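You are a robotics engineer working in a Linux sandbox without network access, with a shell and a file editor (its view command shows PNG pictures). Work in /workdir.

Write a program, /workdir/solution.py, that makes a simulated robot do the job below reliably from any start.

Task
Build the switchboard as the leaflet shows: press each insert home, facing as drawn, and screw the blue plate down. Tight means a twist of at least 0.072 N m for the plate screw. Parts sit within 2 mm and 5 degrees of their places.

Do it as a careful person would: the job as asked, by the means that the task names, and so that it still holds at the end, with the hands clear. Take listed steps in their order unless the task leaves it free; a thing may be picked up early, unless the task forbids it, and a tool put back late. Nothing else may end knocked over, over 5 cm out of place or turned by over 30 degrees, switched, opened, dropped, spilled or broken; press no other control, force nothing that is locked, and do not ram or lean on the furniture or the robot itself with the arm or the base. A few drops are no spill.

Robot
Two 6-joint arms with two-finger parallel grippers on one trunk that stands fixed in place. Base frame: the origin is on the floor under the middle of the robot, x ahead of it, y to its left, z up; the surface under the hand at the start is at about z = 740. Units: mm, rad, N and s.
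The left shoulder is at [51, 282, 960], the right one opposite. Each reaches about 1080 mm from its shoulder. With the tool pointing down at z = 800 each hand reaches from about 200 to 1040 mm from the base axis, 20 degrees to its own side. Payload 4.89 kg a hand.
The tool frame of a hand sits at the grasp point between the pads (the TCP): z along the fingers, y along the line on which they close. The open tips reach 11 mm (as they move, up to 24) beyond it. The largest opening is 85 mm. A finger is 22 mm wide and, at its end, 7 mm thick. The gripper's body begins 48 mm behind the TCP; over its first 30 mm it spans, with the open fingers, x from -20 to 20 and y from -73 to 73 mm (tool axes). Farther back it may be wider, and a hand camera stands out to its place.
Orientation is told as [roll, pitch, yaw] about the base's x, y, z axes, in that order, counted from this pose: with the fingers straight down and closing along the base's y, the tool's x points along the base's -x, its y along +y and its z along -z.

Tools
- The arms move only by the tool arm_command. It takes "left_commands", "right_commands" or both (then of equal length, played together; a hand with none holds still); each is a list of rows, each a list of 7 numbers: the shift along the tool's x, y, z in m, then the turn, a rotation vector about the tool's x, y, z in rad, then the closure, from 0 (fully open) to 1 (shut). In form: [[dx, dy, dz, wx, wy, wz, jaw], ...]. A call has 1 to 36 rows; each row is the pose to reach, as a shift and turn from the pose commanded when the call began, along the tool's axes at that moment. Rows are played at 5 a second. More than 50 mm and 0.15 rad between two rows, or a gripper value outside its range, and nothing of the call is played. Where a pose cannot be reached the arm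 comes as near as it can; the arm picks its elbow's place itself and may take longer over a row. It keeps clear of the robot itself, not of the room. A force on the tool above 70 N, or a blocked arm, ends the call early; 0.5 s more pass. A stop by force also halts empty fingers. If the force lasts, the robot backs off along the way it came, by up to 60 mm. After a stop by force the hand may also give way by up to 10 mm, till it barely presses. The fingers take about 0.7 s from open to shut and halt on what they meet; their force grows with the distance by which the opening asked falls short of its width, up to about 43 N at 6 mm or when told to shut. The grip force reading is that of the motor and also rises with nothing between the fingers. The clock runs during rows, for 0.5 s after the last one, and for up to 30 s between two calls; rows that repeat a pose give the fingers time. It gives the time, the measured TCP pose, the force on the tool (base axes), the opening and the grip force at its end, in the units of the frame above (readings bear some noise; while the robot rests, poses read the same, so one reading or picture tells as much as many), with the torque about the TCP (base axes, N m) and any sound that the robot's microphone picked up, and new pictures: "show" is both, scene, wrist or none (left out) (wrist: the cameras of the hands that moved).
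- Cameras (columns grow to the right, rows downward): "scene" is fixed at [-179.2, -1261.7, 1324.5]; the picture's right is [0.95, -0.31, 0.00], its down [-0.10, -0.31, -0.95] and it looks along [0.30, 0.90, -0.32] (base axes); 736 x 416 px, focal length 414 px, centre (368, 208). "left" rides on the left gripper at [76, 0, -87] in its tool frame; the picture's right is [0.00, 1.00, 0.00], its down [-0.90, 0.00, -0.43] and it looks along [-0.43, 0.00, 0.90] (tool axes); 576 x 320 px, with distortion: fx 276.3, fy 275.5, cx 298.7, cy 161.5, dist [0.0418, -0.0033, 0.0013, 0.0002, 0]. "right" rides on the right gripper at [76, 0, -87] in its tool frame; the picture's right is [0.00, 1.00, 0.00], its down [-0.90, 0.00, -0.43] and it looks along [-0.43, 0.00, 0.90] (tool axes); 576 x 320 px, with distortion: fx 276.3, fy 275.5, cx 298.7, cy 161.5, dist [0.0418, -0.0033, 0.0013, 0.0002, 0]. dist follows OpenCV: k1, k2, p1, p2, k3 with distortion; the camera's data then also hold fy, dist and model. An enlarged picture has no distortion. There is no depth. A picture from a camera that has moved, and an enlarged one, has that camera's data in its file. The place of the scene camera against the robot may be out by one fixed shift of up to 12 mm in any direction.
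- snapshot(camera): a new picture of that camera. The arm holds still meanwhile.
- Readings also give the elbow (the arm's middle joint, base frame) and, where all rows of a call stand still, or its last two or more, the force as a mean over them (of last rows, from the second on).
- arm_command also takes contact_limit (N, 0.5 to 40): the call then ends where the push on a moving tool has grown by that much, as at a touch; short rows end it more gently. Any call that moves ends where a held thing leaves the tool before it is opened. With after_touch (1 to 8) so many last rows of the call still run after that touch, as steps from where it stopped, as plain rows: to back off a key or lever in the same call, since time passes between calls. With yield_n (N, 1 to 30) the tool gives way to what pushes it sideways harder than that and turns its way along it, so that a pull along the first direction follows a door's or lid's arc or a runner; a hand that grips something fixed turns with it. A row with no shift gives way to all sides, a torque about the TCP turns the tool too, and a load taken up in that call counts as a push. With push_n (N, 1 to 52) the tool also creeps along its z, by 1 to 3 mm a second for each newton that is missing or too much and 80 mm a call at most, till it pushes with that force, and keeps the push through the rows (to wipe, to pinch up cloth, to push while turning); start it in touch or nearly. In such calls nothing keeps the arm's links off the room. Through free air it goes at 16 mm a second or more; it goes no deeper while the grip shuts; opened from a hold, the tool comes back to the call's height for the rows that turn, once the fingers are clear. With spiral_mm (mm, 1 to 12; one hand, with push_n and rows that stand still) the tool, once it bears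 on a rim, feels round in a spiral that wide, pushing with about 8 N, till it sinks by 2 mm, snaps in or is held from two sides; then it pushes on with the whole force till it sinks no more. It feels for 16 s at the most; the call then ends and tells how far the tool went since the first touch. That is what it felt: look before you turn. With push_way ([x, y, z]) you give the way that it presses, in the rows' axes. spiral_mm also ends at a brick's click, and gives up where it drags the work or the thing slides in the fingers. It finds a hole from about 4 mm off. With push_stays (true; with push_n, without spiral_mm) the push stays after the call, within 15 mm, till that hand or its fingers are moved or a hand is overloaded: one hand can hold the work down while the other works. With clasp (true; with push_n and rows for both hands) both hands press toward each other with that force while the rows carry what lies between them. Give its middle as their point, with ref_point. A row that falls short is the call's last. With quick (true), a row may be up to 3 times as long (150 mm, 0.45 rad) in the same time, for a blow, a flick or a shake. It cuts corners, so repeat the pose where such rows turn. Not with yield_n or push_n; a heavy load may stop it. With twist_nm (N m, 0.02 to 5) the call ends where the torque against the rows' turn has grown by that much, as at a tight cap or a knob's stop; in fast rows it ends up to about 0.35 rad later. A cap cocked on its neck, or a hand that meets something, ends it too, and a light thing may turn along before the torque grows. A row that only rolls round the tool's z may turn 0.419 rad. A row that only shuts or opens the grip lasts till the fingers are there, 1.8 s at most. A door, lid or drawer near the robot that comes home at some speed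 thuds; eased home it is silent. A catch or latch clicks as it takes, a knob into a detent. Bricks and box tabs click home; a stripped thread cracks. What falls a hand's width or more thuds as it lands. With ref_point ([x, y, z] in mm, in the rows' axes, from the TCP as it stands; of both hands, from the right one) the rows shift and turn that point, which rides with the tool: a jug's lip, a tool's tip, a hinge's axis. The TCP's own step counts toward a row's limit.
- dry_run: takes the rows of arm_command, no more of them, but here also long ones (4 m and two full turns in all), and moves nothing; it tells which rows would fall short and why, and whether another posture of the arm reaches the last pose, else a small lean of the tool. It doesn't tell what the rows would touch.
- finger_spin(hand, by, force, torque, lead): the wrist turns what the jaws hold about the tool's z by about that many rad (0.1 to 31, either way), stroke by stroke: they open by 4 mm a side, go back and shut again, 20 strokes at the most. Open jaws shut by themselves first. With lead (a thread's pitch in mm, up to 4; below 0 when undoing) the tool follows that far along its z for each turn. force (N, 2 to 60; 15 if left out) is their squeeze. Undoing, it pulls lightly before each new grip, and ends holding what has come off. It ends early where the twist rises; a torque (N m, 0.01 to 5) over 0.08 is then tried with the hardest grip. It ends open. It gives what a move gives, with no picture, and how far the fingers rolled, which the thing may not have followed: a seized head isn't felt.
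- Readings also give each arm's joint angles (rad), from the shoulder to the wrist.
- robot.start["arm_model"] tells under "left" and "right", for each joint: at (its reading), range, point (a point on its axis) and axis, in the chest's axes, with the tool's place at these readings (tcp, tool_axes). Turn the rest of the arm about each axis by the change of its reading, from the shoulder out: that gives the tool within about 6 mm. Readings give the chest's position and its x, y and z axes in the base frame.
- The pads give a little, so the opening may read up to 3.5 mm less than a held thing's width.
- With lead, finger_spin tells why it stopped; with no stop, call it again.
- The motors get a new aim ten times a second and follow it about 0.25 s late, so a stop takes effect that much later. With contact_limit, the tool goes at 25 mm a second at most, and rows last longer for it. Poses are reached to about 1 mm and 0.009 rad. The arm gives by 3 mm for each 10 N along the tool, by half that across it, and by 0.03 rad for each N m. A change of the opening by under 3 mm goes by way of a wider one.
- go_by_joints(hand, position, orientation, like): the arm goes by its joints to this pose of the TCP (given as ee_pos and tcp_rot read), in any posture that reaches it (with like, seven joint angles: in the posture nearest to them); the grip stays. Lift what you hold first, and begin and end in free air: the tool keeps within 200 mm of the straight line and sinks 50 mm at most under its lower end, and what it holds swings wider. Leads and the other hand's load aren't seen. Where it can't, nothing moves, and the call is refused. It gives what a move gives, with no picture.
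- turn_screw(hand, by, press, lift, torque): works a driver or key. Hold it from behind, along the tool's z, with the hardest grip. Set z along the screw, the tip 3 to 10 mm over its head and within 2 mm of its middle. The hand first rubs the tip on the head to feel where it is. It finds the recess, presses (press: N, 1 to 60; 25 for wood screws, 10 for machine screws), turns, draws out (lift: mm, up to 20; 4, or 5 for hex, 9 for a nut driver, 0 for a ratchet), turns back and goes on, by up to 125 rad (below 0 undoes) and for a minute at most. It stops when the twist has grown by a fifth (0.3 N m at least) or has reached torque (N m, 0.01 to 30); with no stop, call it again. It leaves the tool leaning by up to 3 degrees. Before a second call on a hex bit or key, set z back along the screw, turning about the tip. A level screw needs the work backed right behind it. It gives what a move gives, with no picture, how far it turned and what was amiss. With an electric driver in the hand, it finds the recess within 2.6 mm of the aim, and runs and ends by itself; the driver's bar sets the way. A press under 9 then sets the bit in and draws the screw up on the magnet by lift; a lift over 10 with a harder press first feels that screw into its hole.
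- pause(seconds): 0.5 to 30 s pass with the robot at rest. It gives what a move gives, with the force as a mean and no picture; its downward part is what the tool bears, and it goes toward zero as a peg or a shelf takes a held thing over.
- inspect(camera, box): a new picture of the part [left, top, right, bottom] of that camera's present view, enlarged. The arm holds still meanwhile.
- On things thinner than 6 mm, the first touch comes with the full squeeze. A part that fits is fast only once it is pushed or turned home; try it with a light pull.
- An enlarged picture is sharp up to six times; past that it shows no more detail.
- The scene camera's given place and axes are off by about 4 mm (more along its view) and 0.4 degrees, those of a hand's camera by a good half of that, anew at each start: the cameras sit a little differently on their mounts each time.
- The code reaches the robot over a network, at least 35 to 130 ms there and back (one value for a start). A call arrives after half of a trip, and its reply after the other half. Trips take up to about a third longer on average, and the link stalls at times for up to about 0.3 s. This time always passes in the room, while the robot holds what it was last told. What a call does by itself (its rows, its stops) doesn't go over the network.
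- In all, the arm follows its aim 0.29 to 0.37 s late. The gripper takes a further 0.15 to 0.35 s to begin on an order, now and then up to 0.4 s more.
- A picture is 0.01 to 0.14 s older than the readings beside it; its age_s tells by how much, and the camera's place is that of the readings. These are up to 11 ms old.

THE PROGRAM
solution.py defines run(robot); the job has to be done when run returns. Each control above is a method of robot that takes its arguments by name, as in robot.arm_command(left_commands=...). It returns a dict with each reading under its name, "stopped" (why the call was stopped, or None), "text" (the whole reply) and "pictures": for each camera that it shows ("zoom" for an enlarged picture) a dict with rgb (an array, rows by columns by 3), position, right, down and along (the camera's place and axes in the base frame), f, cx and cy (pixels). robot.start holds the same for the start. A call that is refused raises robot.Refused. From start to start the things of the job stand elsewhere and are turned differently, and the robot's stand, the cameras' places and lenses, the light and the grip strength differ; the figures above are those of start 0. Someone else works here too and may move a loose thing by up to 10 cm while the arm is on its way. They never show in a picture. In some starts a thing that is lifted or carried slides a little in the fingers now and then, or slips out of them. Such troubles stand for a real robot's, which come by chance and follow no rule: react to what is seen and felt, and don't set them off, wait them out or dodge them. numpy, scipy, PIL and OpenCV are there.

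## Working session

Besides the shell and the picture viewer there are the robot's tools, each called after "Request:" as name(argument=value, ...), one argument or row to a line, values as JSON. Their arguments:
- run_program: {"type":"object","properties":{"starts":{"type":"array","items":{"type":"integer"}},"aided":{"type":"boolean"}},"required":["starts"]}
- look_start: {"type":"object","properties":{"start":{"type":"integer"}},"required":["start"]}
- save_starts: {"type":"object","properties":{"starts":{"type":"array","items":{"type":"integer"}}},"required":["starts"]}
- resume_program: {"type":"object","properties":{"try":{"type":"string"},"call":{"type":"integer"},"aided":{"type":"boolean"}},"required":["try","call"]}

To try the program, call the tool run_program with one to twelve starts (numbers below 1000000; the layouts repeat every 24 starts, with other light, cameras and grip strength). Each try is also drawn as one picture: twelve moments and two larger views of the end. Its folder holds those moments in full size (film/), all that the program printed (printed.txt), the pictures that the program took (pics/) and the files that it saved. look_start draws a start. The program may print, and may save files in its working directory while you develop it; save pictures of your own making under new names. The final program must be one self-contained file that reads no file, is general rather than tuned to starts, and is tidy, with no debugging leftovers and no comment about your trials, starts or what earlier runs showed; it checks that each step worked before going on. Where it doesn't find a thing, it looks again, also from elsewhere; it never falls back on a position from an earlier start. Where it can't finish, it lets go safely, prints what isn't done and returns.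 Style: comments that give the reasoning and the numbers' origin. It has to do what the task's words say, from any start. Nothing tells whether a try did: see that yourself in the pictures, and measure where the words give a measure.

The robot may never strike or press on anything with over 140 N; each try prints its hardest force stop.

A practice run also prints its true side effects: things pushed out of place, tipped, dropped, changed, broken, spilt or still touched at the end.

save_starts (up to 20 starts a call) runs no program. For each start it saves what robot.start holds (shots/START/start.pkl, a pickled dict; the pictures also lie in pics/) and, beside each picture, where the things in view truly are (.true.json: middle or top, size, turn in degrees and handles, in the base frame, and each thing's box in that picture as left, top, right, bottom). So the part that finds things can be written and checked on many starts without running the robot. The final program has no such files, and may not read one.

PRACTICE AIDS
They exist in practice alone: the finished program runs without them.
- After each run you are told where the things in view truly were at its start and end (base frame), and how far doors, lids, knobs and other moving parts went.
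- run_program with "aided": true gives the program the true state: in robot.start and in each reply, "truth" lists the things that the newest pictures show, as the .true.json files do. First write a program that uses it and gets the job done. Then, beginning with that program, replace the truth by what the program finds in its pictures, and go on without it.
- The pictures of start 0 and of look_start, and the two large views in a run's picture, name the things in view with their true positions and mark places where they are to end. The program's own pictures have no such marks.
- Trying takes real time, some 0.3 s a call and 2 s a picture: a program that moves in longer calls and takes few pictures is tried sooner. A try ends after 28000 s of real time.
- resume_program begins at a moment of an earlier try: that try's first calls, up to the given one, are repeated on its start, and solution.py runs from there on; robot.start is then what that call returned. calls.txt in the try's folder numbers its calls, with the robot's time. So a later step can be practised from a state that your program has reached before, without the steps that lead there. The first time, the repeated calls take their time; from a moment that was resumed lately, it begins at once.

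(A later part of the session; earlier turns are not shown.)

```bash
cd /workdir; wc -l src/*.py; cat src/10_basics.py src/20_shapes.py
```

```text
    69 src/10_basics.py
   290 src/20_shapes.py
   208 src/30_vision.py
   255 src/35_search.py
    72 src/37_bench.py
   275 src/40_arm.py
   272 src/42_place.py
   217 src/45_plan.py
   507 src/50_job.py
  2165 total
"""Builds the switchboard of the leaflet: twelve inserts, the blue plate and its four screws.

Units are mm, rad, N and s.  A pose is a 4 x 4 matrix.  A thing's own frame has its origin in
the middle of its underside, z up, and y toward the side that the leaflet draws at the top.
"""
import collections
import functools
import itertools
import math

import cv2
import numpy as np
from scipy.ndimage import gaussian_filter1d
from scipy.optimize import least_squares
from scipy.spatial.transform import Rotation

TABLE = 740.0                                   # height of the bench, as the task gives it
UP = np.array([0.0, 0.0, 1.0])


# ------------------------------------------------------------------------------------ poses

def shift(x=0.0, y=0.0, z=0.0):
    pose = np.eye(4)
    pose[:3, 3] = x, y, z
    return pose


def turn(x=0.0, y=0.0, z=0.0):
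    """The turn by a rotation vector."""
    pose = np.eye(4)
    pose[:3, :3] = cv2.Rodrigues(np.array([x, y, z], float))[0]
    return pose


def inverse(pose):
    return np.linalg.inv(pose)


def carry(pose, points):
    return np.asarray(points, float) @ pose[:3, :3].T + pose[:3, 3]


def rotation_of(pose):
    return Rotation.from_matrix(pose[:3, :3]).as_rotvec()


def yaw_of(pose):
    return math.atan2(-pose[0, 1], pose[1, 1])


def wrap(angle):
    return (angle + math.pi) % (2 * math.pi) - math.pi


def norm(vector):
    return float(np.linalg.norm(vector))


def gap(a, b):
    """Distance and angle between two poses."""
    return norm(a[:3, 3] - b[:3, 3]), norm(rotation_of(inverse(a) @ b))


def on_table(x, y, yaw=0.0):
    return shift(x, y, TABLE) @ turn(z=yaw)


DOWN = np.diag([-1.0, 1.0, -1.0, 1.0])          # the tool with roll, pitch and yaw at 0


# ----------------------------------------------------------------------------------- shapes

# Colours as a camera shows them, as a share of the bare bench's colour.
BENCH = (1.0, 1.0, 1.0)
CREAM = (1.07, 1.06, 1.02)
WHITE = (1.07, 1.07, 1.08)
BLACK = (0.27, 0.26, 0.28)
HOLE = (0.2, 0.19, 0.19)
GREY = (0.46, 0.46, 0.52)
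STEEL = (0.55, 0.55, 0.57)
RED = (0.9, 0.35, 0.35)
GREEN = (0.35, 0.79, 0.42)
BLUE = (0.42, 0.52, 0.88)
SKY = (0.39, 0.72, 0.98)
WOOD = (0.64, 0.44, 0.35)
BRASS = (1.1, 0.9, 0.4)
ORANGE = (1.3, 0.72, 0.45)
SHAFT = (1.3, 1.3, 1.3)
SIDE_LIGHT = 0.69                               # an upright face against one that looks up


class Shape:
    """A thing as coloured blocks and upright rods, with points along their edges."""

    def __init__(self, name, size, spacing=2.5, facings=1):
        self.name, self.size = name, np.array(size, float)
        self.spacing = spacing                  # between edge points
        self.facings = facings                  # 2 if it looks the same after half a turn
        self.blocks, self.rods = np.zeros((0, 9)), np.zeros((0, 8))
        self.points, self.tangents = np.zeros((0, 3)), np.zeros((0, 3))

    def add_edge(self, points, tangents):
        self.points = np.vstack([self.points, points])
        self.tangents = np.vstack([self.tangents, np.broadcast_to(tangents, points.shape)])

    def block(self, x, y, width, length, bottom, top, colour, edges=True):
        low = np.array([x - width / 2, y - length / 2, bottom])
        high = np.array([x + width / 2, y + length / 2, top])
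        self.blocks = np.vstack([self.blocks, [*low, *high, *colour]])
        flat = top - bottom < 0.5               # a print has one outline, not two
        for axis in range((2 if flat else 3) if edges else 0):
            count = max(4 if flat else 1, round((high - low)[axis] / self.spacing))
            ends = [(low[k],) if k == axis else (top,) if flat and k == 2 else (low[k], high[k])
                    for k in range(3)]
            for start in itertools.product(*ends):
                steps = (np.arange(count) + 0.5) / count * (high - low)[axis]
                self.add_edge(start + np.outer(steps, np.eye(3)[axis]), np.eye(3)[axis])
        return self

    def rod(self, x, y, radius, bottom, top, colour):
        self.rods = np.vstack([self.rods, [x, y, radius, bottom, top, *colour]])
        angle = np.linspace(0, 2 * math.pi, max(12, round(7 * radius / self.spacing)), False)
        c, s = np.cos(angle), np.sin(angle)
        for z in (top,) if top - bottom < 0.5 else (bottom, top):
            self.add_edge(np.c_[x + radius * c, y + radius * s, z + 0 * c], np.c_[-s, c, 0 * c])
        return self

    def merge(self, part, offset):
        """Takes in another shape, shifted by offset."""
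        x, y, z = offset
        self.blocks = np.vstack([self.blocks, part.blocks + [x, y, z, x, y, z, 0, 0, 0]])
        self.rods = np.vstack([self.rods, part.rods + [x, y, 0, z, z, 0, 0, 0]])
        self.add_edge(part.points + offset, part.tangents)

    def boxes(self):
        """The lowest and the highest corner of each block and rod."""
        return np.reshape([*self.blocks[:, :6], *([x - r, y - r, low, x + r, y + r, top]
                                                  for x, y, r, low, top in self.rods[:, :5])],
                          (-1, 2, 3))

    def outline(self, eye):
        """Edge points and their directions, with the flanks of the rods as seen from eye."""
        points, tangents = [self.points], [self.tangents]
        for x, y, radius, bottom, top in self.rods[:, :5]:
            distance = math.hypot(eye[0] - x, eye[1] - y)
            if top - bottom > 2 and distance > 2 * radius:
                z = np.arange(bottom + 0.8, top - 0.5, self.spacing / 2)
                for side in (-1, 1):
                    a = math.atan2(eye[1] - y, eye[0] - x) + side * math.acos(radius / distance)
                    points.append(np.outer(z, UP) + [x + radius * math.cos(a),
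                                                     y + radius * math.sin(a), 0])
                    tangents.append(np.tile(UP, (len(z), 1)))
        return np.vstack(points), np.vstack(tangents)

    def cast(self, eye, rays, up):
        """How far each ray (own frame) goes till it meets the thing, and the colour there."""
        rays = np.where(abs(rays) < 1e-9, 1e-9, rays)
        depths, lights = [], []
        if len(self.blocks):
            enter, leave, rise = -np.inf, np.inf, 0.0
            for axis in range(3):
                a = (self.blocks[:, axis] - eye[axis]) / rays[:, axis, None]
                b = (self.blocks[:, axis + 3] - eye[axis]) / rays[:, axis, None]
                near = np.minimum(a, b)
                rise = np.where(near > enter, -np.sign(rays[:, axis, None]) * up[axis], rise)
                enter, leave = np.maximum(enter, near), np.minimum(leave, np.maximum(a, b))
            depths.append(np.where((enter < leave) & (enter > 0), enter, np.inf))
            lights.append(rise)
        if len(self.rods):
            x, y, radius, bottom, top = self.rods[:, :5].T
            dx, dy, dz = rays.T[:, :, None]
            level = dx * dx + dy * dy
            abreast = ((x - eye[0]) * dx + (y - eye[1]) * dy) / level
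            inside = abreast ** 2 - ((x - eye[0]) ** 2 + (y - eye[1]) ** 2 - radius ** 2) / level
            half = np.sqrt(np.maximum(inside, 0))
            a, b = (bottom - eye[2]) / dz, (top - eye[2]) / dz
            enter = np.maximum(abreast - half, np.minimum(a, b))
            leave = np.minimum(abreast + half, np.maximum(a, b))
            depths.append(np.where((enter < leave) & (enter > 0), enter, np.inf))
            lights.append(np.where(enter > abreast - half, -np.sign(dz) * up[2], 0.0))
        depths, lights = np.hstack(depths), np.hstack(lights)
        first, index = depths.argmin(1), np.arange(len(rays))
        light = SIDE_LIGHT + (1 - SIDE_LIGHT) * np.clip(lights[index, first], 0, 1)
        colours = np.vstack([self.blocks[:, 6:], self.rods[:, 5:]])
        return depths[index, first], colours[first] * light[:, None]


def middle(shape, pose):
    return carry(pose, [0, 0, shape.size[2] / 2])


def corners(shape, pose):
    half = shape.size / 2
    return carry(pose, list(itertools.product((-half[0], half[0]), (-half[1], half[1]),
                                              (0, shape.size[2]))))


# All sizes below were measured in enlarged pictures taken from several sides.
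WIDE, NARROW = 44.6, 21.6                       # an insert's footprint: WIDE long, either across
FOOT, CAP = 14.0, 30.0                          # tops of its dark foot and of its cap
PRINT = 0.002                                   # thickness given to a print or a painted hole


def insert_shape(name, width, height, colour, facings=1):
    shape = Shape(name, (width, WIDE, height), facings=facings)
    shape.block(0, 0, width, WIDE, 0, FOOT, BLACK)
    return shape.block(0, 0, width, WIDE, FOOT, CAP, colour) if colour else shape


def socket_shape():
    shape = insert_shape("socket", WIDE, CAP, CREAM)
    for x, y, radius in (0, 10.8, 3.8), (-9.4, -9.5, 2.85), (9.4, -9.5, 2.85):
        shape.rod(x, y, radius, CAP, CAP + PRINT, HOLE)
    return shape


def regulator_shape():
    shape = insert_shape("regulator", WIDE, 39, CREAM).rod(0, 0, 11.2, CAP, 39, GREY)
    return shape.block(0, 5.6, 3.0, 10.0, 39, 39 + PRINT, WHITE)


def switch_shape(name, colour, mark):
    # The rocker slopes, so only the top of its raised end is modelled, for the mark.
    shape = insert_shape(name, NARROW, 34, colour)
    shape.block(0, 12, 18, 12, 33, 33.2, colour, False)
    return shape.block(0, 13, 12, 5, 33.2, 33.2 + PRINT, mark)


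def lamp_shape():
    return insert_shape("pilot lamp", NARROW, 32, CREAM, 2).block(0, 0, 13, 26, CAP, 31.6, GREEN)


def outlet_shape():
    shape = insert_shape("charging outlet", NARROW, CAP, BLACK, 2)
    for y in -10, 10:
        shape.block(0, y, 14, 6.5, CAP, CAP + PRINT, WHITE)
        shape.block(0, y, 12.4, 4.8, CAP, CAP + 2 * PRINT, BLACK, False)
        shape.block(0, y, 11, 2, CAP, CAP + 3 * PRINT, BLUE, False)
    return shape


FUSE_FLOOR = 18.0                               # the floor of the fuse base's pocket


def fuse_base_shape():
    shape = insert_shape("fuse base", NARROW, CAP, None, 2)
    shape.block(0, 0, NARROW, WIDE, FOOT, FUSE_FLOOR, CREAM)
    shape.block(0, 0, 15, 33, FUSE_FLOOR, FUSE_FLOOR + PRINT, np.multiply(CREAM, 0.64), False)
    for side in -1, 1:
        shape.block(side * 9.1, 0, 3.4, WIDE, FUSE_FLOOR, CAP, CREAM)
        shape.block(0, side * 19.35, NARROW, 5.9, FUSE_FLOOR, CAP, CREAM)
    return shape


def bridge_shape():
    shape = Shape("fuse bridge", (14, 32, 24), 2.0, 2).block(0, 0, 13.8, 31.8, 0, 24, WHITE)
    return shape.block(0, 0, 5, 26, 24, 24 + PRINT, BLUE)


SHANK, HEAD = 16.0, 4.3                         # lengths of an M5 plate screw


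def screw_shape():
    shape = Shape("screw", (9, 9, SHANK + HEAD), 1.2)      # its head mirrors the bench
    shape.rod(0, 0, 2.4, 0.9, SHANK, STEEL).rod(0, 0, 4.5, SHANK, SHANK + HEAD - 0.8, BENCH)
    shape.rod(0, 0, 3.7, SHANK + HEAD - 0.4, SHANK + HEAD, WHITE)
    return shape.rod(0, 0, 2.85, SHANK + HEAD, SHANK + HEAD + PRINT, STEEL)


BIT = 15.7                                      # the length of the screwdriver's black tip


def driver_shape():
    """The screwdriver, standing on its tip.  Its bright shaft mirrors whatever is round it."""
    shape, bottom = Shape("screwdriver", (33, 33, 206), 3.0), 0.0
    for top, radius, colour in (
            (1.0, 1.0, BLACK), (2.0, 1.8, BLACK), (BIT, 2.6, BLACK), (45, 2.9, SHAFT),
            (75, 2.9, SHAFT), (102.5, 2.9, SHAFT), (105, 9.5, ORANGE), (127, 12.8, ORANGE),
            (133, 13.1, BLACK), (139, 14.4, BLACK), (147, 15.6, BLACK), (190, 16.5, BLACK),
            (198, 15.8, ORANGE), (203, 12.0, ORANGE), (206, 6.5, ORANGE)):
        shape.rod(0, 0, radius, bottom, top, colour)
        bottom = top
    return shape


RIM, FLOOR, BAY_TOP = 34.0, 14.0, 25.0          # heights in the base: frame, bay floor, bay walls
ROW = 34.0                                      # the two rows lie at y = +ROW and -ROW
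WIDE_BAYS = [(x, ROW) for x in (-78, -26, 26, 78)]
NARROW_BAYS = [(x, -ROW) for x in range(-87, 88, 29)]
HOLES = [(-114, -66), (114, 66), (114, -66), (-114, 66)]        # crosswise, as one tightens them


def base_shape():
    shape = Shape("base", (244, 148, RIM), 5.0)
    shape.block(0, 0, 212, 122, 0, FLOOR, BLACK, False)
    for side in -1, 1:
        shape.block(0, side * 67.5, 244, 13, 0, RIM, WOOD)
        shape.block(side * 114, 0, 16, 148, 0, RIM, WOOD)
    for x, y in HOLES:
        shape.rod(x, y, 2.4, RIM, RIM + PRINT, HOLE)
    for bays, width in (WIDE_BAYS, WIDE), (NARROW_BAYS, NARROW):
        row = bays[0][1]
        for side in -1, 1:
            for x, _ in bays:
                shape.block(x, row + side * 11, width, 3.9, FLOOR, FLOOR + PRINT, BRASS)
            shape.block(0, row + side * 24, 204, 3, FLOOR, BAY_TOP, BLACK, False)
        pitch = bays[1][0] - bays[0][0]
        for x in np.arange(len(bays) + 1) * pitch + bays[0][0] - pitch / 2:
            shape.block(x, row, pitch - width - 0.6, 45, FLOOR, BAY_TOP - 1, BLACK, False)
    return shape


SHEET, RIB, RIB_TOP = 3.0, 7.0, 12.0            # the plate's thickness; its rib's width and top


def plate_shape():
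    shape = Shape("plate", (244, 148, RIB_TOP), 5.0)
    shape.block(0, 0, 240, 21.6, 0, SHEET, SKY).block(0, 0, 150, RIB, SHEET, RIB_TOP, SKY)
    for side in -1, 1:
        shape.block(0, side * 65.6, 244, 16.8, 0, SHEET, SKY)
    for bays, window in (WIDE_BAYS, 46.4), (NARROW_BAYS, 23.4):
        sides = [-122] + [x + k * window / 2 for x, _ in bays for k in (-1, 1)] + [122]
        for left, right in zip(sides[::2], sides[1::2]):
            shape.block((left + right) / 2, bays[0][1], right - left, 68, 0, SHEET, SKY)
    for x, y in HOLES:
        shape.rod(x, y, 2.9, SHEET, SHEET + PRINT, (0.6, 0.6, 0.6))
    return shape


SOCKET, REGULATOR, FUSE_BASE = socket_shape(), regulator_shape(), fuse_base_shape()
MAIN_SWITCH = switch_shape("main switch", RED, WHITE)
SWITCH = switch_shape("cream switch", CREAM, RED)
LAMP, OUTLET, BRIDGE, SCREW = lamp_shape(), outlet_shape(), bridge_shape(), screw_shape()
BASE, PLATE, DRIVER = base_shape(), plate_shape(), driver_shape()

# The leaflet's steps 2 to 6 in their order: each insert with its seat in the base's frame.
INSERTS = [(shape, shift(*bay, FLOOR)) for shape, bay in zip(
    [SOCKET, SOCKET, SOCKET, REGULATOR,
     FUSE_BASE, MAIN_SWITCH, SWITCH, SWITCH, SWITCH, LAMP, OUTLET], WIDE_BAYS + NARROW_BAYS)]
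INSERTS.append((BRIDGE, shift(*NARROW_BAYS[0], FLOOR + FUSE_FLOOR)))


def tip_depth(opening):
    """How far the finger tips reach beyond the TCP (felt on the bench at these openings)."""
    return float(np.interp(opening, [0, 13, 25, 42, 55, 68, 85],
                           [23.9, 24.2, 24.0, 22.2, 19.8, 16.8, 10.9]))


def finger_shape(opening):
    """The fingers and their links in the tool's frame, for what they hide in a picture."""
    shape, tip = Shape("fingers", (40, 240, 0)), tip_depth(opening)
    # Each piece: from and to (back from the tip), its width, and how far it stands out.
    for front, back, width, out in ((-0.5, 20, 23, 8), (20, 38, 24, 15), (38, 55, 28, 31),
                                    (55, 80, 40, 33)):
        for side in -1, 1:
            shape.block(0, side * (opening + out - 1) / 2, width, out + 1, tip - back,
                        tip - front, BLACK, False)
    return shape
```

```bash
cd /workdir; cat src/35_search.py src/37_bench.py
```

```text
# ----------------------------------------------------------------------------------- search

def bench_colour(rgb):
    """The bare bench's colour at each pixel: the smoothed mean of the bright, plain pixels."""
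    small = cv2.resize(rgb, None, fx=0.25, fy=0.25, interpolation=cv2.INTER_AREA)
    light = small.min(2)
    field = np.median(small[light >= 0.7 * np.percentile(light, 90)], 0)
    for spread in 0.3, 0.2:
        ratio = np.log((small + 1) / (field + 1))
        plain = (abs(ratio.mean(2)) < spread) & (np.ptp(ratio, axis=2) < 0.08)
        weight = plain.astype(np.float32)
        field = ((cv2.GaussianBlur(small * weight[..., None], (0, 0), 12) + 0.01 * field)
                 / (cv2.GaussianBlur(weight, (0, 0), 12)[..., None] + 0.01))
    return cv2.resize(field.astype(np.float32), rgb.shape[1::-1]) + 1


def tones(colours):
    """Colours in units where 1 is a plain difference: 35 % in brightness, or 15 % in hue."""
    logs = np.log(np.asarray(colours, np.float32) + 0.15)
    light = logs.mean(-1, keepdims=True)
    return (logs - light) / 0.15 + light / 0.6


def mismatch(seen, meant):
    """From 0 for like tones up to 1, so that no odd pixel outweighs the others.  Blur and glare
    pale a strong colour, so it may be off by 0.4 of its own distance from the bench's."""
    off, strength = seen - meant, meant - PLAIN
    square = np.einsum("...k,...k", off, off)
    return square / (square + 1 + 0.16 * np.einsum("...k,...k", strength, strength))


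PLAIN = tones(BENCH)
FAR = 1e4                                       # the depth where nothing known is in the way


class Evidence:
    """What a view shows beyond the things whose places are known."""

    def __init__(self, view, scene):
        self.view, self.eye = view, view.camera[:3, 3]
        pixels = np.mgrid[0.5:view.height:2, 0.5:view.width:2].transpose(1, 2, 0)[..., ::-1]
        rays = view.rays(pixels.reshape(-1, 2))
        depth, colour, hand = (
            cv2.resize(layer.reshape(*pixels.shape[:2], -1).astype(np.float32),
                       (view.width, view.height), interpolation=cv2.INTER_NEAREST)
            for layer in (*render(scene, self.eye, rays), render(view.blinds, self.eye, rays)[0]))
        # The hand is drawn only roughly, so it is taken to hide 6 px more all round.
        self.depth = np.minimum(depth, cv2.erode(np.minimum(hand, FAR), np.ones((13, 13))))
        tone = tones(view.rgb / bench_colour(view.rgb))
        colour = cv2.GaussianBlur(colour, (0, 0), 1.0)
        # What is known may lie in a soft shadow, and be 2 px off.
        shaded = tones(0.8 * colour)
        self.odd = np.min([mismatch(tone, tones(colour))]
                          + [mismatch(tone, np.roll(shaded, step, (0, 1)))
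                             for step in ((0, 0), (2, 0), (-2, 0), (0, 2), (0, -2))], 0)
        self.news = (tone - tones(colour)) * np.where(depth < FAR, self.odd ** 2, 1)[..., None]
        self.layers = np.dstack([tone, self.odd])

    def read(self, layer, points, within=5.0):
        """A layer's values at points of the room, and which points nothing known hides."""
        pixels = self.view.pixels(points).astype(np.float32)
        depth = cv2.remap(self.depth, pixels, None, cv2.INTER_NEAREST)
        distance = np.sqrt(np.einsum("...k,...k", points - self.eye, points - self.eye))
        return (cv2.remap(layer, pixels, None, cv2.INTER_LINEAR),
                (depth > distance - within) & self.view.inside(pixels))


def grid_of(low, high, step, level):
    y, x = np.mgrid[low[1]:high[1] + step / 2:step, low[0]:high[0] + step / 2:step]
    return np.dstack([x, y, np.full(x.shape, level)])


def scan(evidence, shape, way, low, high, count, allowed=lambda spots: True):
    """Tries a shape, resting that way, at every place and heading between low and high.

    The views are laid over each other at the height of its top, and compared with the shape
    drawn likewise.  Gives the best poses, each with its correlation.
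    """
    box = corners(shape, way)
    step, level = min(shape.size.max() / 24, 4.0), box[:, 2].max()
    if is_round(shape):                         # it has no flat top that would show
        step, level = max(step, 1.2), box[:, 2].mean()
    pad = math.ceil((np.linalg.norm(box[:, :2], axis=1).max() + 7) / step)
    margin = np.full(2, pad * step)
    spots = grid_of(-margin, margin, step, level)
    drawn = 0
    for angle in np.arange(6) * math.pi / 3:
        eye = np.append(180 * heading(angle), level + 360)
        rays = (spots - eye).reshape(-1, 3)
        colour = render([(shape, way)], eye, rays / np.linalg.norm(rays, axis=1)[:, None])[1]
        drawn += tones(cv2.GaussianBlur(colour.reshape(spots.shape), (0, 0), 0.8)) / 6
    window = np.float32((abs(spots[..., :2]) < box[:, :2].max(0) + 6).all(2))
    if shape is DRIVER:                         # other things may stand close beside its shaft
        window = cv2.dilate(np.float32(np.linalg.norm(drawn - PLAIN, axis=2) > 0.8), disc(1))

    spots = grid_of(low - margin, high + margin, step, level)
    picture, seen = np.zeros(spots.shape, np.float32), np.zeros(spots.shape[:2], np.float32)
    for item in evidence:
        news, free = item.read(item.news, spots)
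        weight = free * (400 / np.linalg.norm(spots - item.eye, axis=2)) ** 4    # near is sharp
        picture += weight[..., None] * news
        seen += weight
    picture /= seen[..., None] + 0.05
    layers = [*cv2.split(picture), (picture ** 2).sum(2)]

    facings = shape.facings if abs(way[2, 2]) > 0.9 else 1
    yaws = np.arange(0, 2 * math.pi / facings, min(math.pi / 18, 12 / shape.size.max()))
    scores = []
    for yaw in yaws[:1] if shape is SCREW and way[2, 2] > 0.9 else yaws:
        spin = cv2.getRotationMatrix2D((pad, pad), -math.degrees(yaw), 1)
        mask, model = (cv2.warpAffine(layer, spin, window.shape, borderMode=cv2.BORDER_REPLICATE)
                       for layer in (window, drawn))
        mask /= mask.sum()
        model -= np.tensordot(mask, model, 2)
        *means, square = (cv2.matchTemplate(layer, mask, cv2.TM_CCORR) for layer in layers)
        shared = cv2.matchTemplate(picture, model * mask[..., None], cv2.TM_CCORR)
        scores.append(2 * shared / (square - sum(mean ** 2 for mean in means)
                                    + (mask[..., None] * model ** 2).sum()))
    best, found = np.max(scores, 0) * allowed(spots[pad:-pad, pad:-pad]), []
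    while len(found) < count and best.max() > 0.25:
        i, j = np.unravel_index(best.argmax(), best.shape)
        yaw = yaws[np.argmax([score[i, j] for score in scores])]
        found.append((shift(*spots[i + pad, j + pad, :2]) @ turn(z=yaw) @ way, best[i, j]))
        cv2.circle(best, (int(j), int(i)), round(0.45 * shape.size.max() / step), 0, -1)
    return found


@functools.lru_cache(None)
def samples(shape):
    """Patches of a shape's surface: places, normals, tones when level and upright, and areas."""
    step = math.sqrt(shape.size @ np.roll(shape.size, 1)) / 18          # about 650 patches
    centre, rows = shape.size * UP / 2, []
    for axis, side in itertools.product(range(3), (-1, 1)):
        normal, u, v = np.roll(np.diag(shape.size), -axis, 0)
        normal = side * normal / shape.size[axis]
        counts = np.array([max(2, round(norm(edge) / step)) for edge in (u, v)])
        shares = (np.array(list(np.ndindex(*counts))) + 0.5) / counts - 0.5
        eye = centre + 1e5 * normal
        rays = (centre + shares @ [u, v] - eye) / 1e5
        depths, colours = shape.cast(eye, rays, normal)
        rows += [[*(eye + ray * depth), *normal, *tones(colour), *tones(colour * SIDE_LIGHT),
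                  norm(u) * norm(v) / counts.prod()]
                 for ray, depth, colour in zip(rays, depths, colours) if depth < np.inf]
    rows = np.array(rows, np.float32)
    # Small marks tell the shapes apart, so a rare colour counts for more.
    _, colour, count = np.unique(rows[:, 6:9], axis=0, return_inverse=True, return_counts=True)
    rows[:, 12] *= np.minimum(np.sqrt(count.max() / count), 4)[colour.ravel()]
    return np.split(rows, [3, 6, 9, 12], 1)


def gains(evidence, shape, poses):
    """For many poses: how much of what is odd in the views the shape's patches would explain."""
    points, normals, level, upright, area = samples(shape)
    poses = poses.astype(np.float32)
    spots = points @ poses[:, :3, :3].transpose(0, 2, 1) + poses[:, None, :3, 3]
    meant = upright + np.clip(poses[:, 2, :3] @ normals.T, 0, 1)[..., None] * (level - upright)
    total = 0
    for item in evidence:
        layers, free = item.read(item.layers, spots, 3.0)
        sight = np.einsum("nk,nkj->nj", item.eye - poses[:, :3, 3], poses[:, :3, :3])
        facing = np.maximum(sight @ normals.T, 0) / np.linalg.norm(sight, axis=1)[:, None]
        total += ((layers[..., 3] - mismatch(layers[..., :3], meant)) * facing * free) @ area[:, 0]
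    return total


def breed(evidence, shape, spots, chance):
    """Finds a thing that may lie anyhow on others, near one of the spots.

    Of many random poses the best ones, no two alike, are kept and varied ever less.
    """
    size, centre = shape.size.max(), shift(z=shape.size[2] / 2)
    ways = np.array(resting(shape)) @ centre
    poses = ways[chance.integers(len(ways), size=3000)]
    spin = Rotation.from_rotvec(np.outer(chance.uniform(-math.pi, math.pi, len(poses)), UP))
    poses[:, :3, :3] = spin.as_matrix() @ poses[:, :3, :3]
    poses[:, :3, 3] += spots[chance.integers(len(spots), size=len(poses))]
    for vary, count in zip(np.geomspace(1, 0.08, 12), np.geomspace(50, 5, 12)):
        noise = vary * chance.normal(size=(len(poses), 6))
        noise[::30] = 0
        poses[:, :3, 3] += noise[:, :3] * size / 8
        noise[:, 3:] *= min(0.3, 15 / size)
        poses[:, :3, :3] = Rotation.from_rotvec(noise[:, 3:]).as_matrix() @ poses[:, :3, :3]
        rest, best = poses[np.argsort(-gains(evidence, shape, poses @ inverse(centre)))], []
        while len(rest) and len(best) < count:
            best.append(rest[0])
            rest = rest[(np.linalg.norm((rest - rest[0])[:, :3, 3], axis=1) > size / 3)
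                        | (np.einsum("nij,ij->n", rest[:, :3, :3], rest[0, :3, :3]) < 2.6)]
        poses = np.repeat(best, 30, 0)
    return list(best @ inverse(centre))


def is_flat(shape):
    return shape.size[0] == BASE.size[0]


def is_round(shape):
    return not len(shape.blocks)


def resting(shape):
    """The ways that a shape can rest on a level face, over the origin; first the usual one."""
    if is_flat(shape):
        return [np.eye(4)]
    if shape is DRIVER:                         # on its handle, the tip toward x and a little down
        return [shift(z=12.0) @ turn(y=0.06 - math.pi / 2) @ shift(z=-shape.size[2] / 2)]
    if shape is SCREW:                          # it lies on the rims of its head and of its tip
        return [np.eye(4), shift(z=3.7) @ turn(y=math.pi / 2 - 0.15) @ shift(z=-shape.size[2] / 2)]
    size = np.minimum(shape.size, [99, 99, CAP])
    turns = [np.eye(4), turn(y=math.pi / 2), turn(x=math.pi / 2), turn(y=math.pi)]
    return [shift(z=abs(way[2, :3]) @ size / 2) @ way @ shift(z=-size[2] / 2) for way in turns]


def twins(shape, pose):
    """The pose, and those in which the shape fills the same room but shows other marks."""
    if is_round(shape):
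        return [pose]
    count = (4 if shape.size[0] == shape.size[1] else 2) // shape.facings
    poses = [pose @ turn(z=2 * math.pi * k / count) for k in range(count)]
    if pose[2, 2] < 0.7:
        poses += [pose @ shift(z=min(shape.size[2], CAP)) @ turn(y=math.pi) for pose in poses]
    return poses


def tilt_of(pose):
    return math.acos(np.clip(pose[2, 2], -1, 1))


def is_level(shape, pose):
    """Whether a pose is one of those in which a thing rests on the bench itself."""
    return any(abs(way[2, 3] + TABLE - pose[2, 3]) < 5 and abs(way[2, 2] - pose[2, 2]) < 1e-6
               for way in resting(shape))


def leeway(shape, pose, loose=False):
    """How far a thing may be off its pose.  One view tells the distance of a small thing only
    to 2 mm, so its height and tilt are kept unless it is to be fitted loose."""
    spin = 0.0 if shape is SCREW and tilt_of(pose) < 0.1 else 1.0
    if loose:
        return 30, 30, 6, 0.2, 0.2, spin
    return 30, 30, 0.7 if is_flat(shape) else 0.05, 0, 0, spin


def recognise(views, shape, pose, others, reach):
    """Fits a shape near a pose, in all the ways that it may face.  Gives pose and grade."""
    reach = max(reach, 8) if shape is DRIVER else reach         # a long thing's ends lie farther off
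    views = [view for view in views if view.inside(view.pixels(middle(shape, pose)))]
    loose = len(views) > 1 and (shape is DRIVER or not is_level(shape, pose))
    freedom = leeway(shape, pose, loose)
    swing = freedom[5] * min(0.2, 2 * reach / shape.size.max())
    judge = mildly if shape is SCREW else strictly
    return max((fit(views, shape, sweep(views, shape, twin, reach, swing, others), freedom,
                    (4, 2.5, 1.2, 0.6)[not loose:], others, judge=judge)
                for twin in twins(shape, pose)), key=lambda result: result[1])


# ---------------------------------------------------------------------------- the bench's map

def disc(radius):
    return cv2.getStructuringElement(cv2.MORPH_ELLIPSE, (2 * round(radius) + 1,) * 2)


class Bench:
    """A map of the bench: where it is bare, and how high what else stands there may be."""

    CELL, LOW, HIGH = 2.0, np.array([100.0, -1000.0]), np.array([1500.0, 1000.0])
    SMALL, TALL = 28.0, 275.0                   # heights taken for small things, and for a leaflet

    def __init__(self):
        self.grid = grid_of(self.LOW, self.HIGH, self.CELL, TABLE)
        self.bare = np.zeros(self.grid.shape[:2], np.uint8)
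        self.open = self.bare == 0              # where there is mostly bare bench near by
        self.clutter = np.full(self.bare.shape, TABLE, np.float32)

    def cells(self, points):
        return np.rint((points[..., :2] - self.LOW) / self.CELL).astype(np.int32)

    def under(self, layer, points):
        cells = self.cells(points).clip(0, np.array(layer.shape[::-1]) - 1)
        return layer[cells[..., 1], cells[..., 0]]

    def grown(self, layer, by):
        """The layer spread by that many mm; below 0 it shrinks."""
        return (cv2.dilate if by > 0 else cv2.erode)(layer, disc(abs(by) / self.CELL))

    def heights(self, scene):
        """The height of the known things in each cell."""
        pieces = [carry(pose, list(itertools.product(*box.T)))
                  for shape, pose in scene for box in shape.boxes()]
        layer = np.full(self.bare.shape, TABLE, np.float32)
        for piece in sorted(pieces, key=lambda piece: piece[:, 2].max()):
            cv2.fillConvexPoly(layer, cv2.convexHull(self.cells(piece)), piece[:, 2].max())
        return layer

    def learn(self, evidence, scene):
        """Takes as bare what most views show so; the known things are kept apart."""
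        plain, seen = np.zeros((2, *self.bare.shape))
        for item in evidence:
            odd, free = item.read(cv2.dilate(item.odd, disc(1)), self.grid)
            plain += free & (odd < 0.4)
            seen += free
        known = self.grown((self.heights(scene) > TABLE).astype(np.uint8), 12)
        taken, mixed = (plain <= seen / 2) * (1 - known), (plain < seen) * (1 - known)
        # White paper looks like the bench, but its print shifts from view to view.  So what is
        # odd in any view is joined over gaps of 50 mm; if 110 mm across, it is a large thing.
        joined = self.grown(self.grown(taken | mixed, 25), -25) * (1 - known)
        large = self.grown(self.grown(joined, -55), 80) * joined
        self.bare = 1 - (taken | large)
        self.open = (cv2.blur(np.float32(taken), (20, 20)) < 0.3) & (self.grown(large, -40) == 0)
        # A mat or the floor is odd in all views.  Other large things at the back are taken for
        # leaflets, which have a blank rim 25 mm wide and lean back at 70 degrees.
        flat = self.grown(self.grown((plain == 0) * (seen > 0) * (1 - known), -40), 70)
        upright = self.grown(self.grown(joined * (1 - flat), -50), 75) * joined * (1 - flat)
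        upright = self.grown(self.grown(upright, 60), -35)
        columns = np.nonzero(known)[1]
        upright[:, :round(columns.mean())] = 0
        upright[:, columns.max() + round(150 / self.CELL):] = 1         # there may be a wall
        upright *= np.cumsum(known[:, ::-1], 1)[:, ::-1] == 0           # none before a part
        rise = 2.75 * self.CELL * np.cumsum(np.maximum.accumulate(upright, 1), 1)
        self.clutter = TABLE + np.clip(rise, self.SMALL * (1 - self.bare), self.TALL)

    def free_spots(self, scene, room):
        """Places with at least that much bare bench all round, 40 mm apart, and their room."""
        free = self.bare * (np.maximum(self.heights(scene), self.clutter) <= TABLE)
        space = cv2.distanceTransform(free, cv2.DIST_L2, 5)[::20, ::20] * self.CELL
        return self.grid[::20, ::20][space > room], space[space > room]
```

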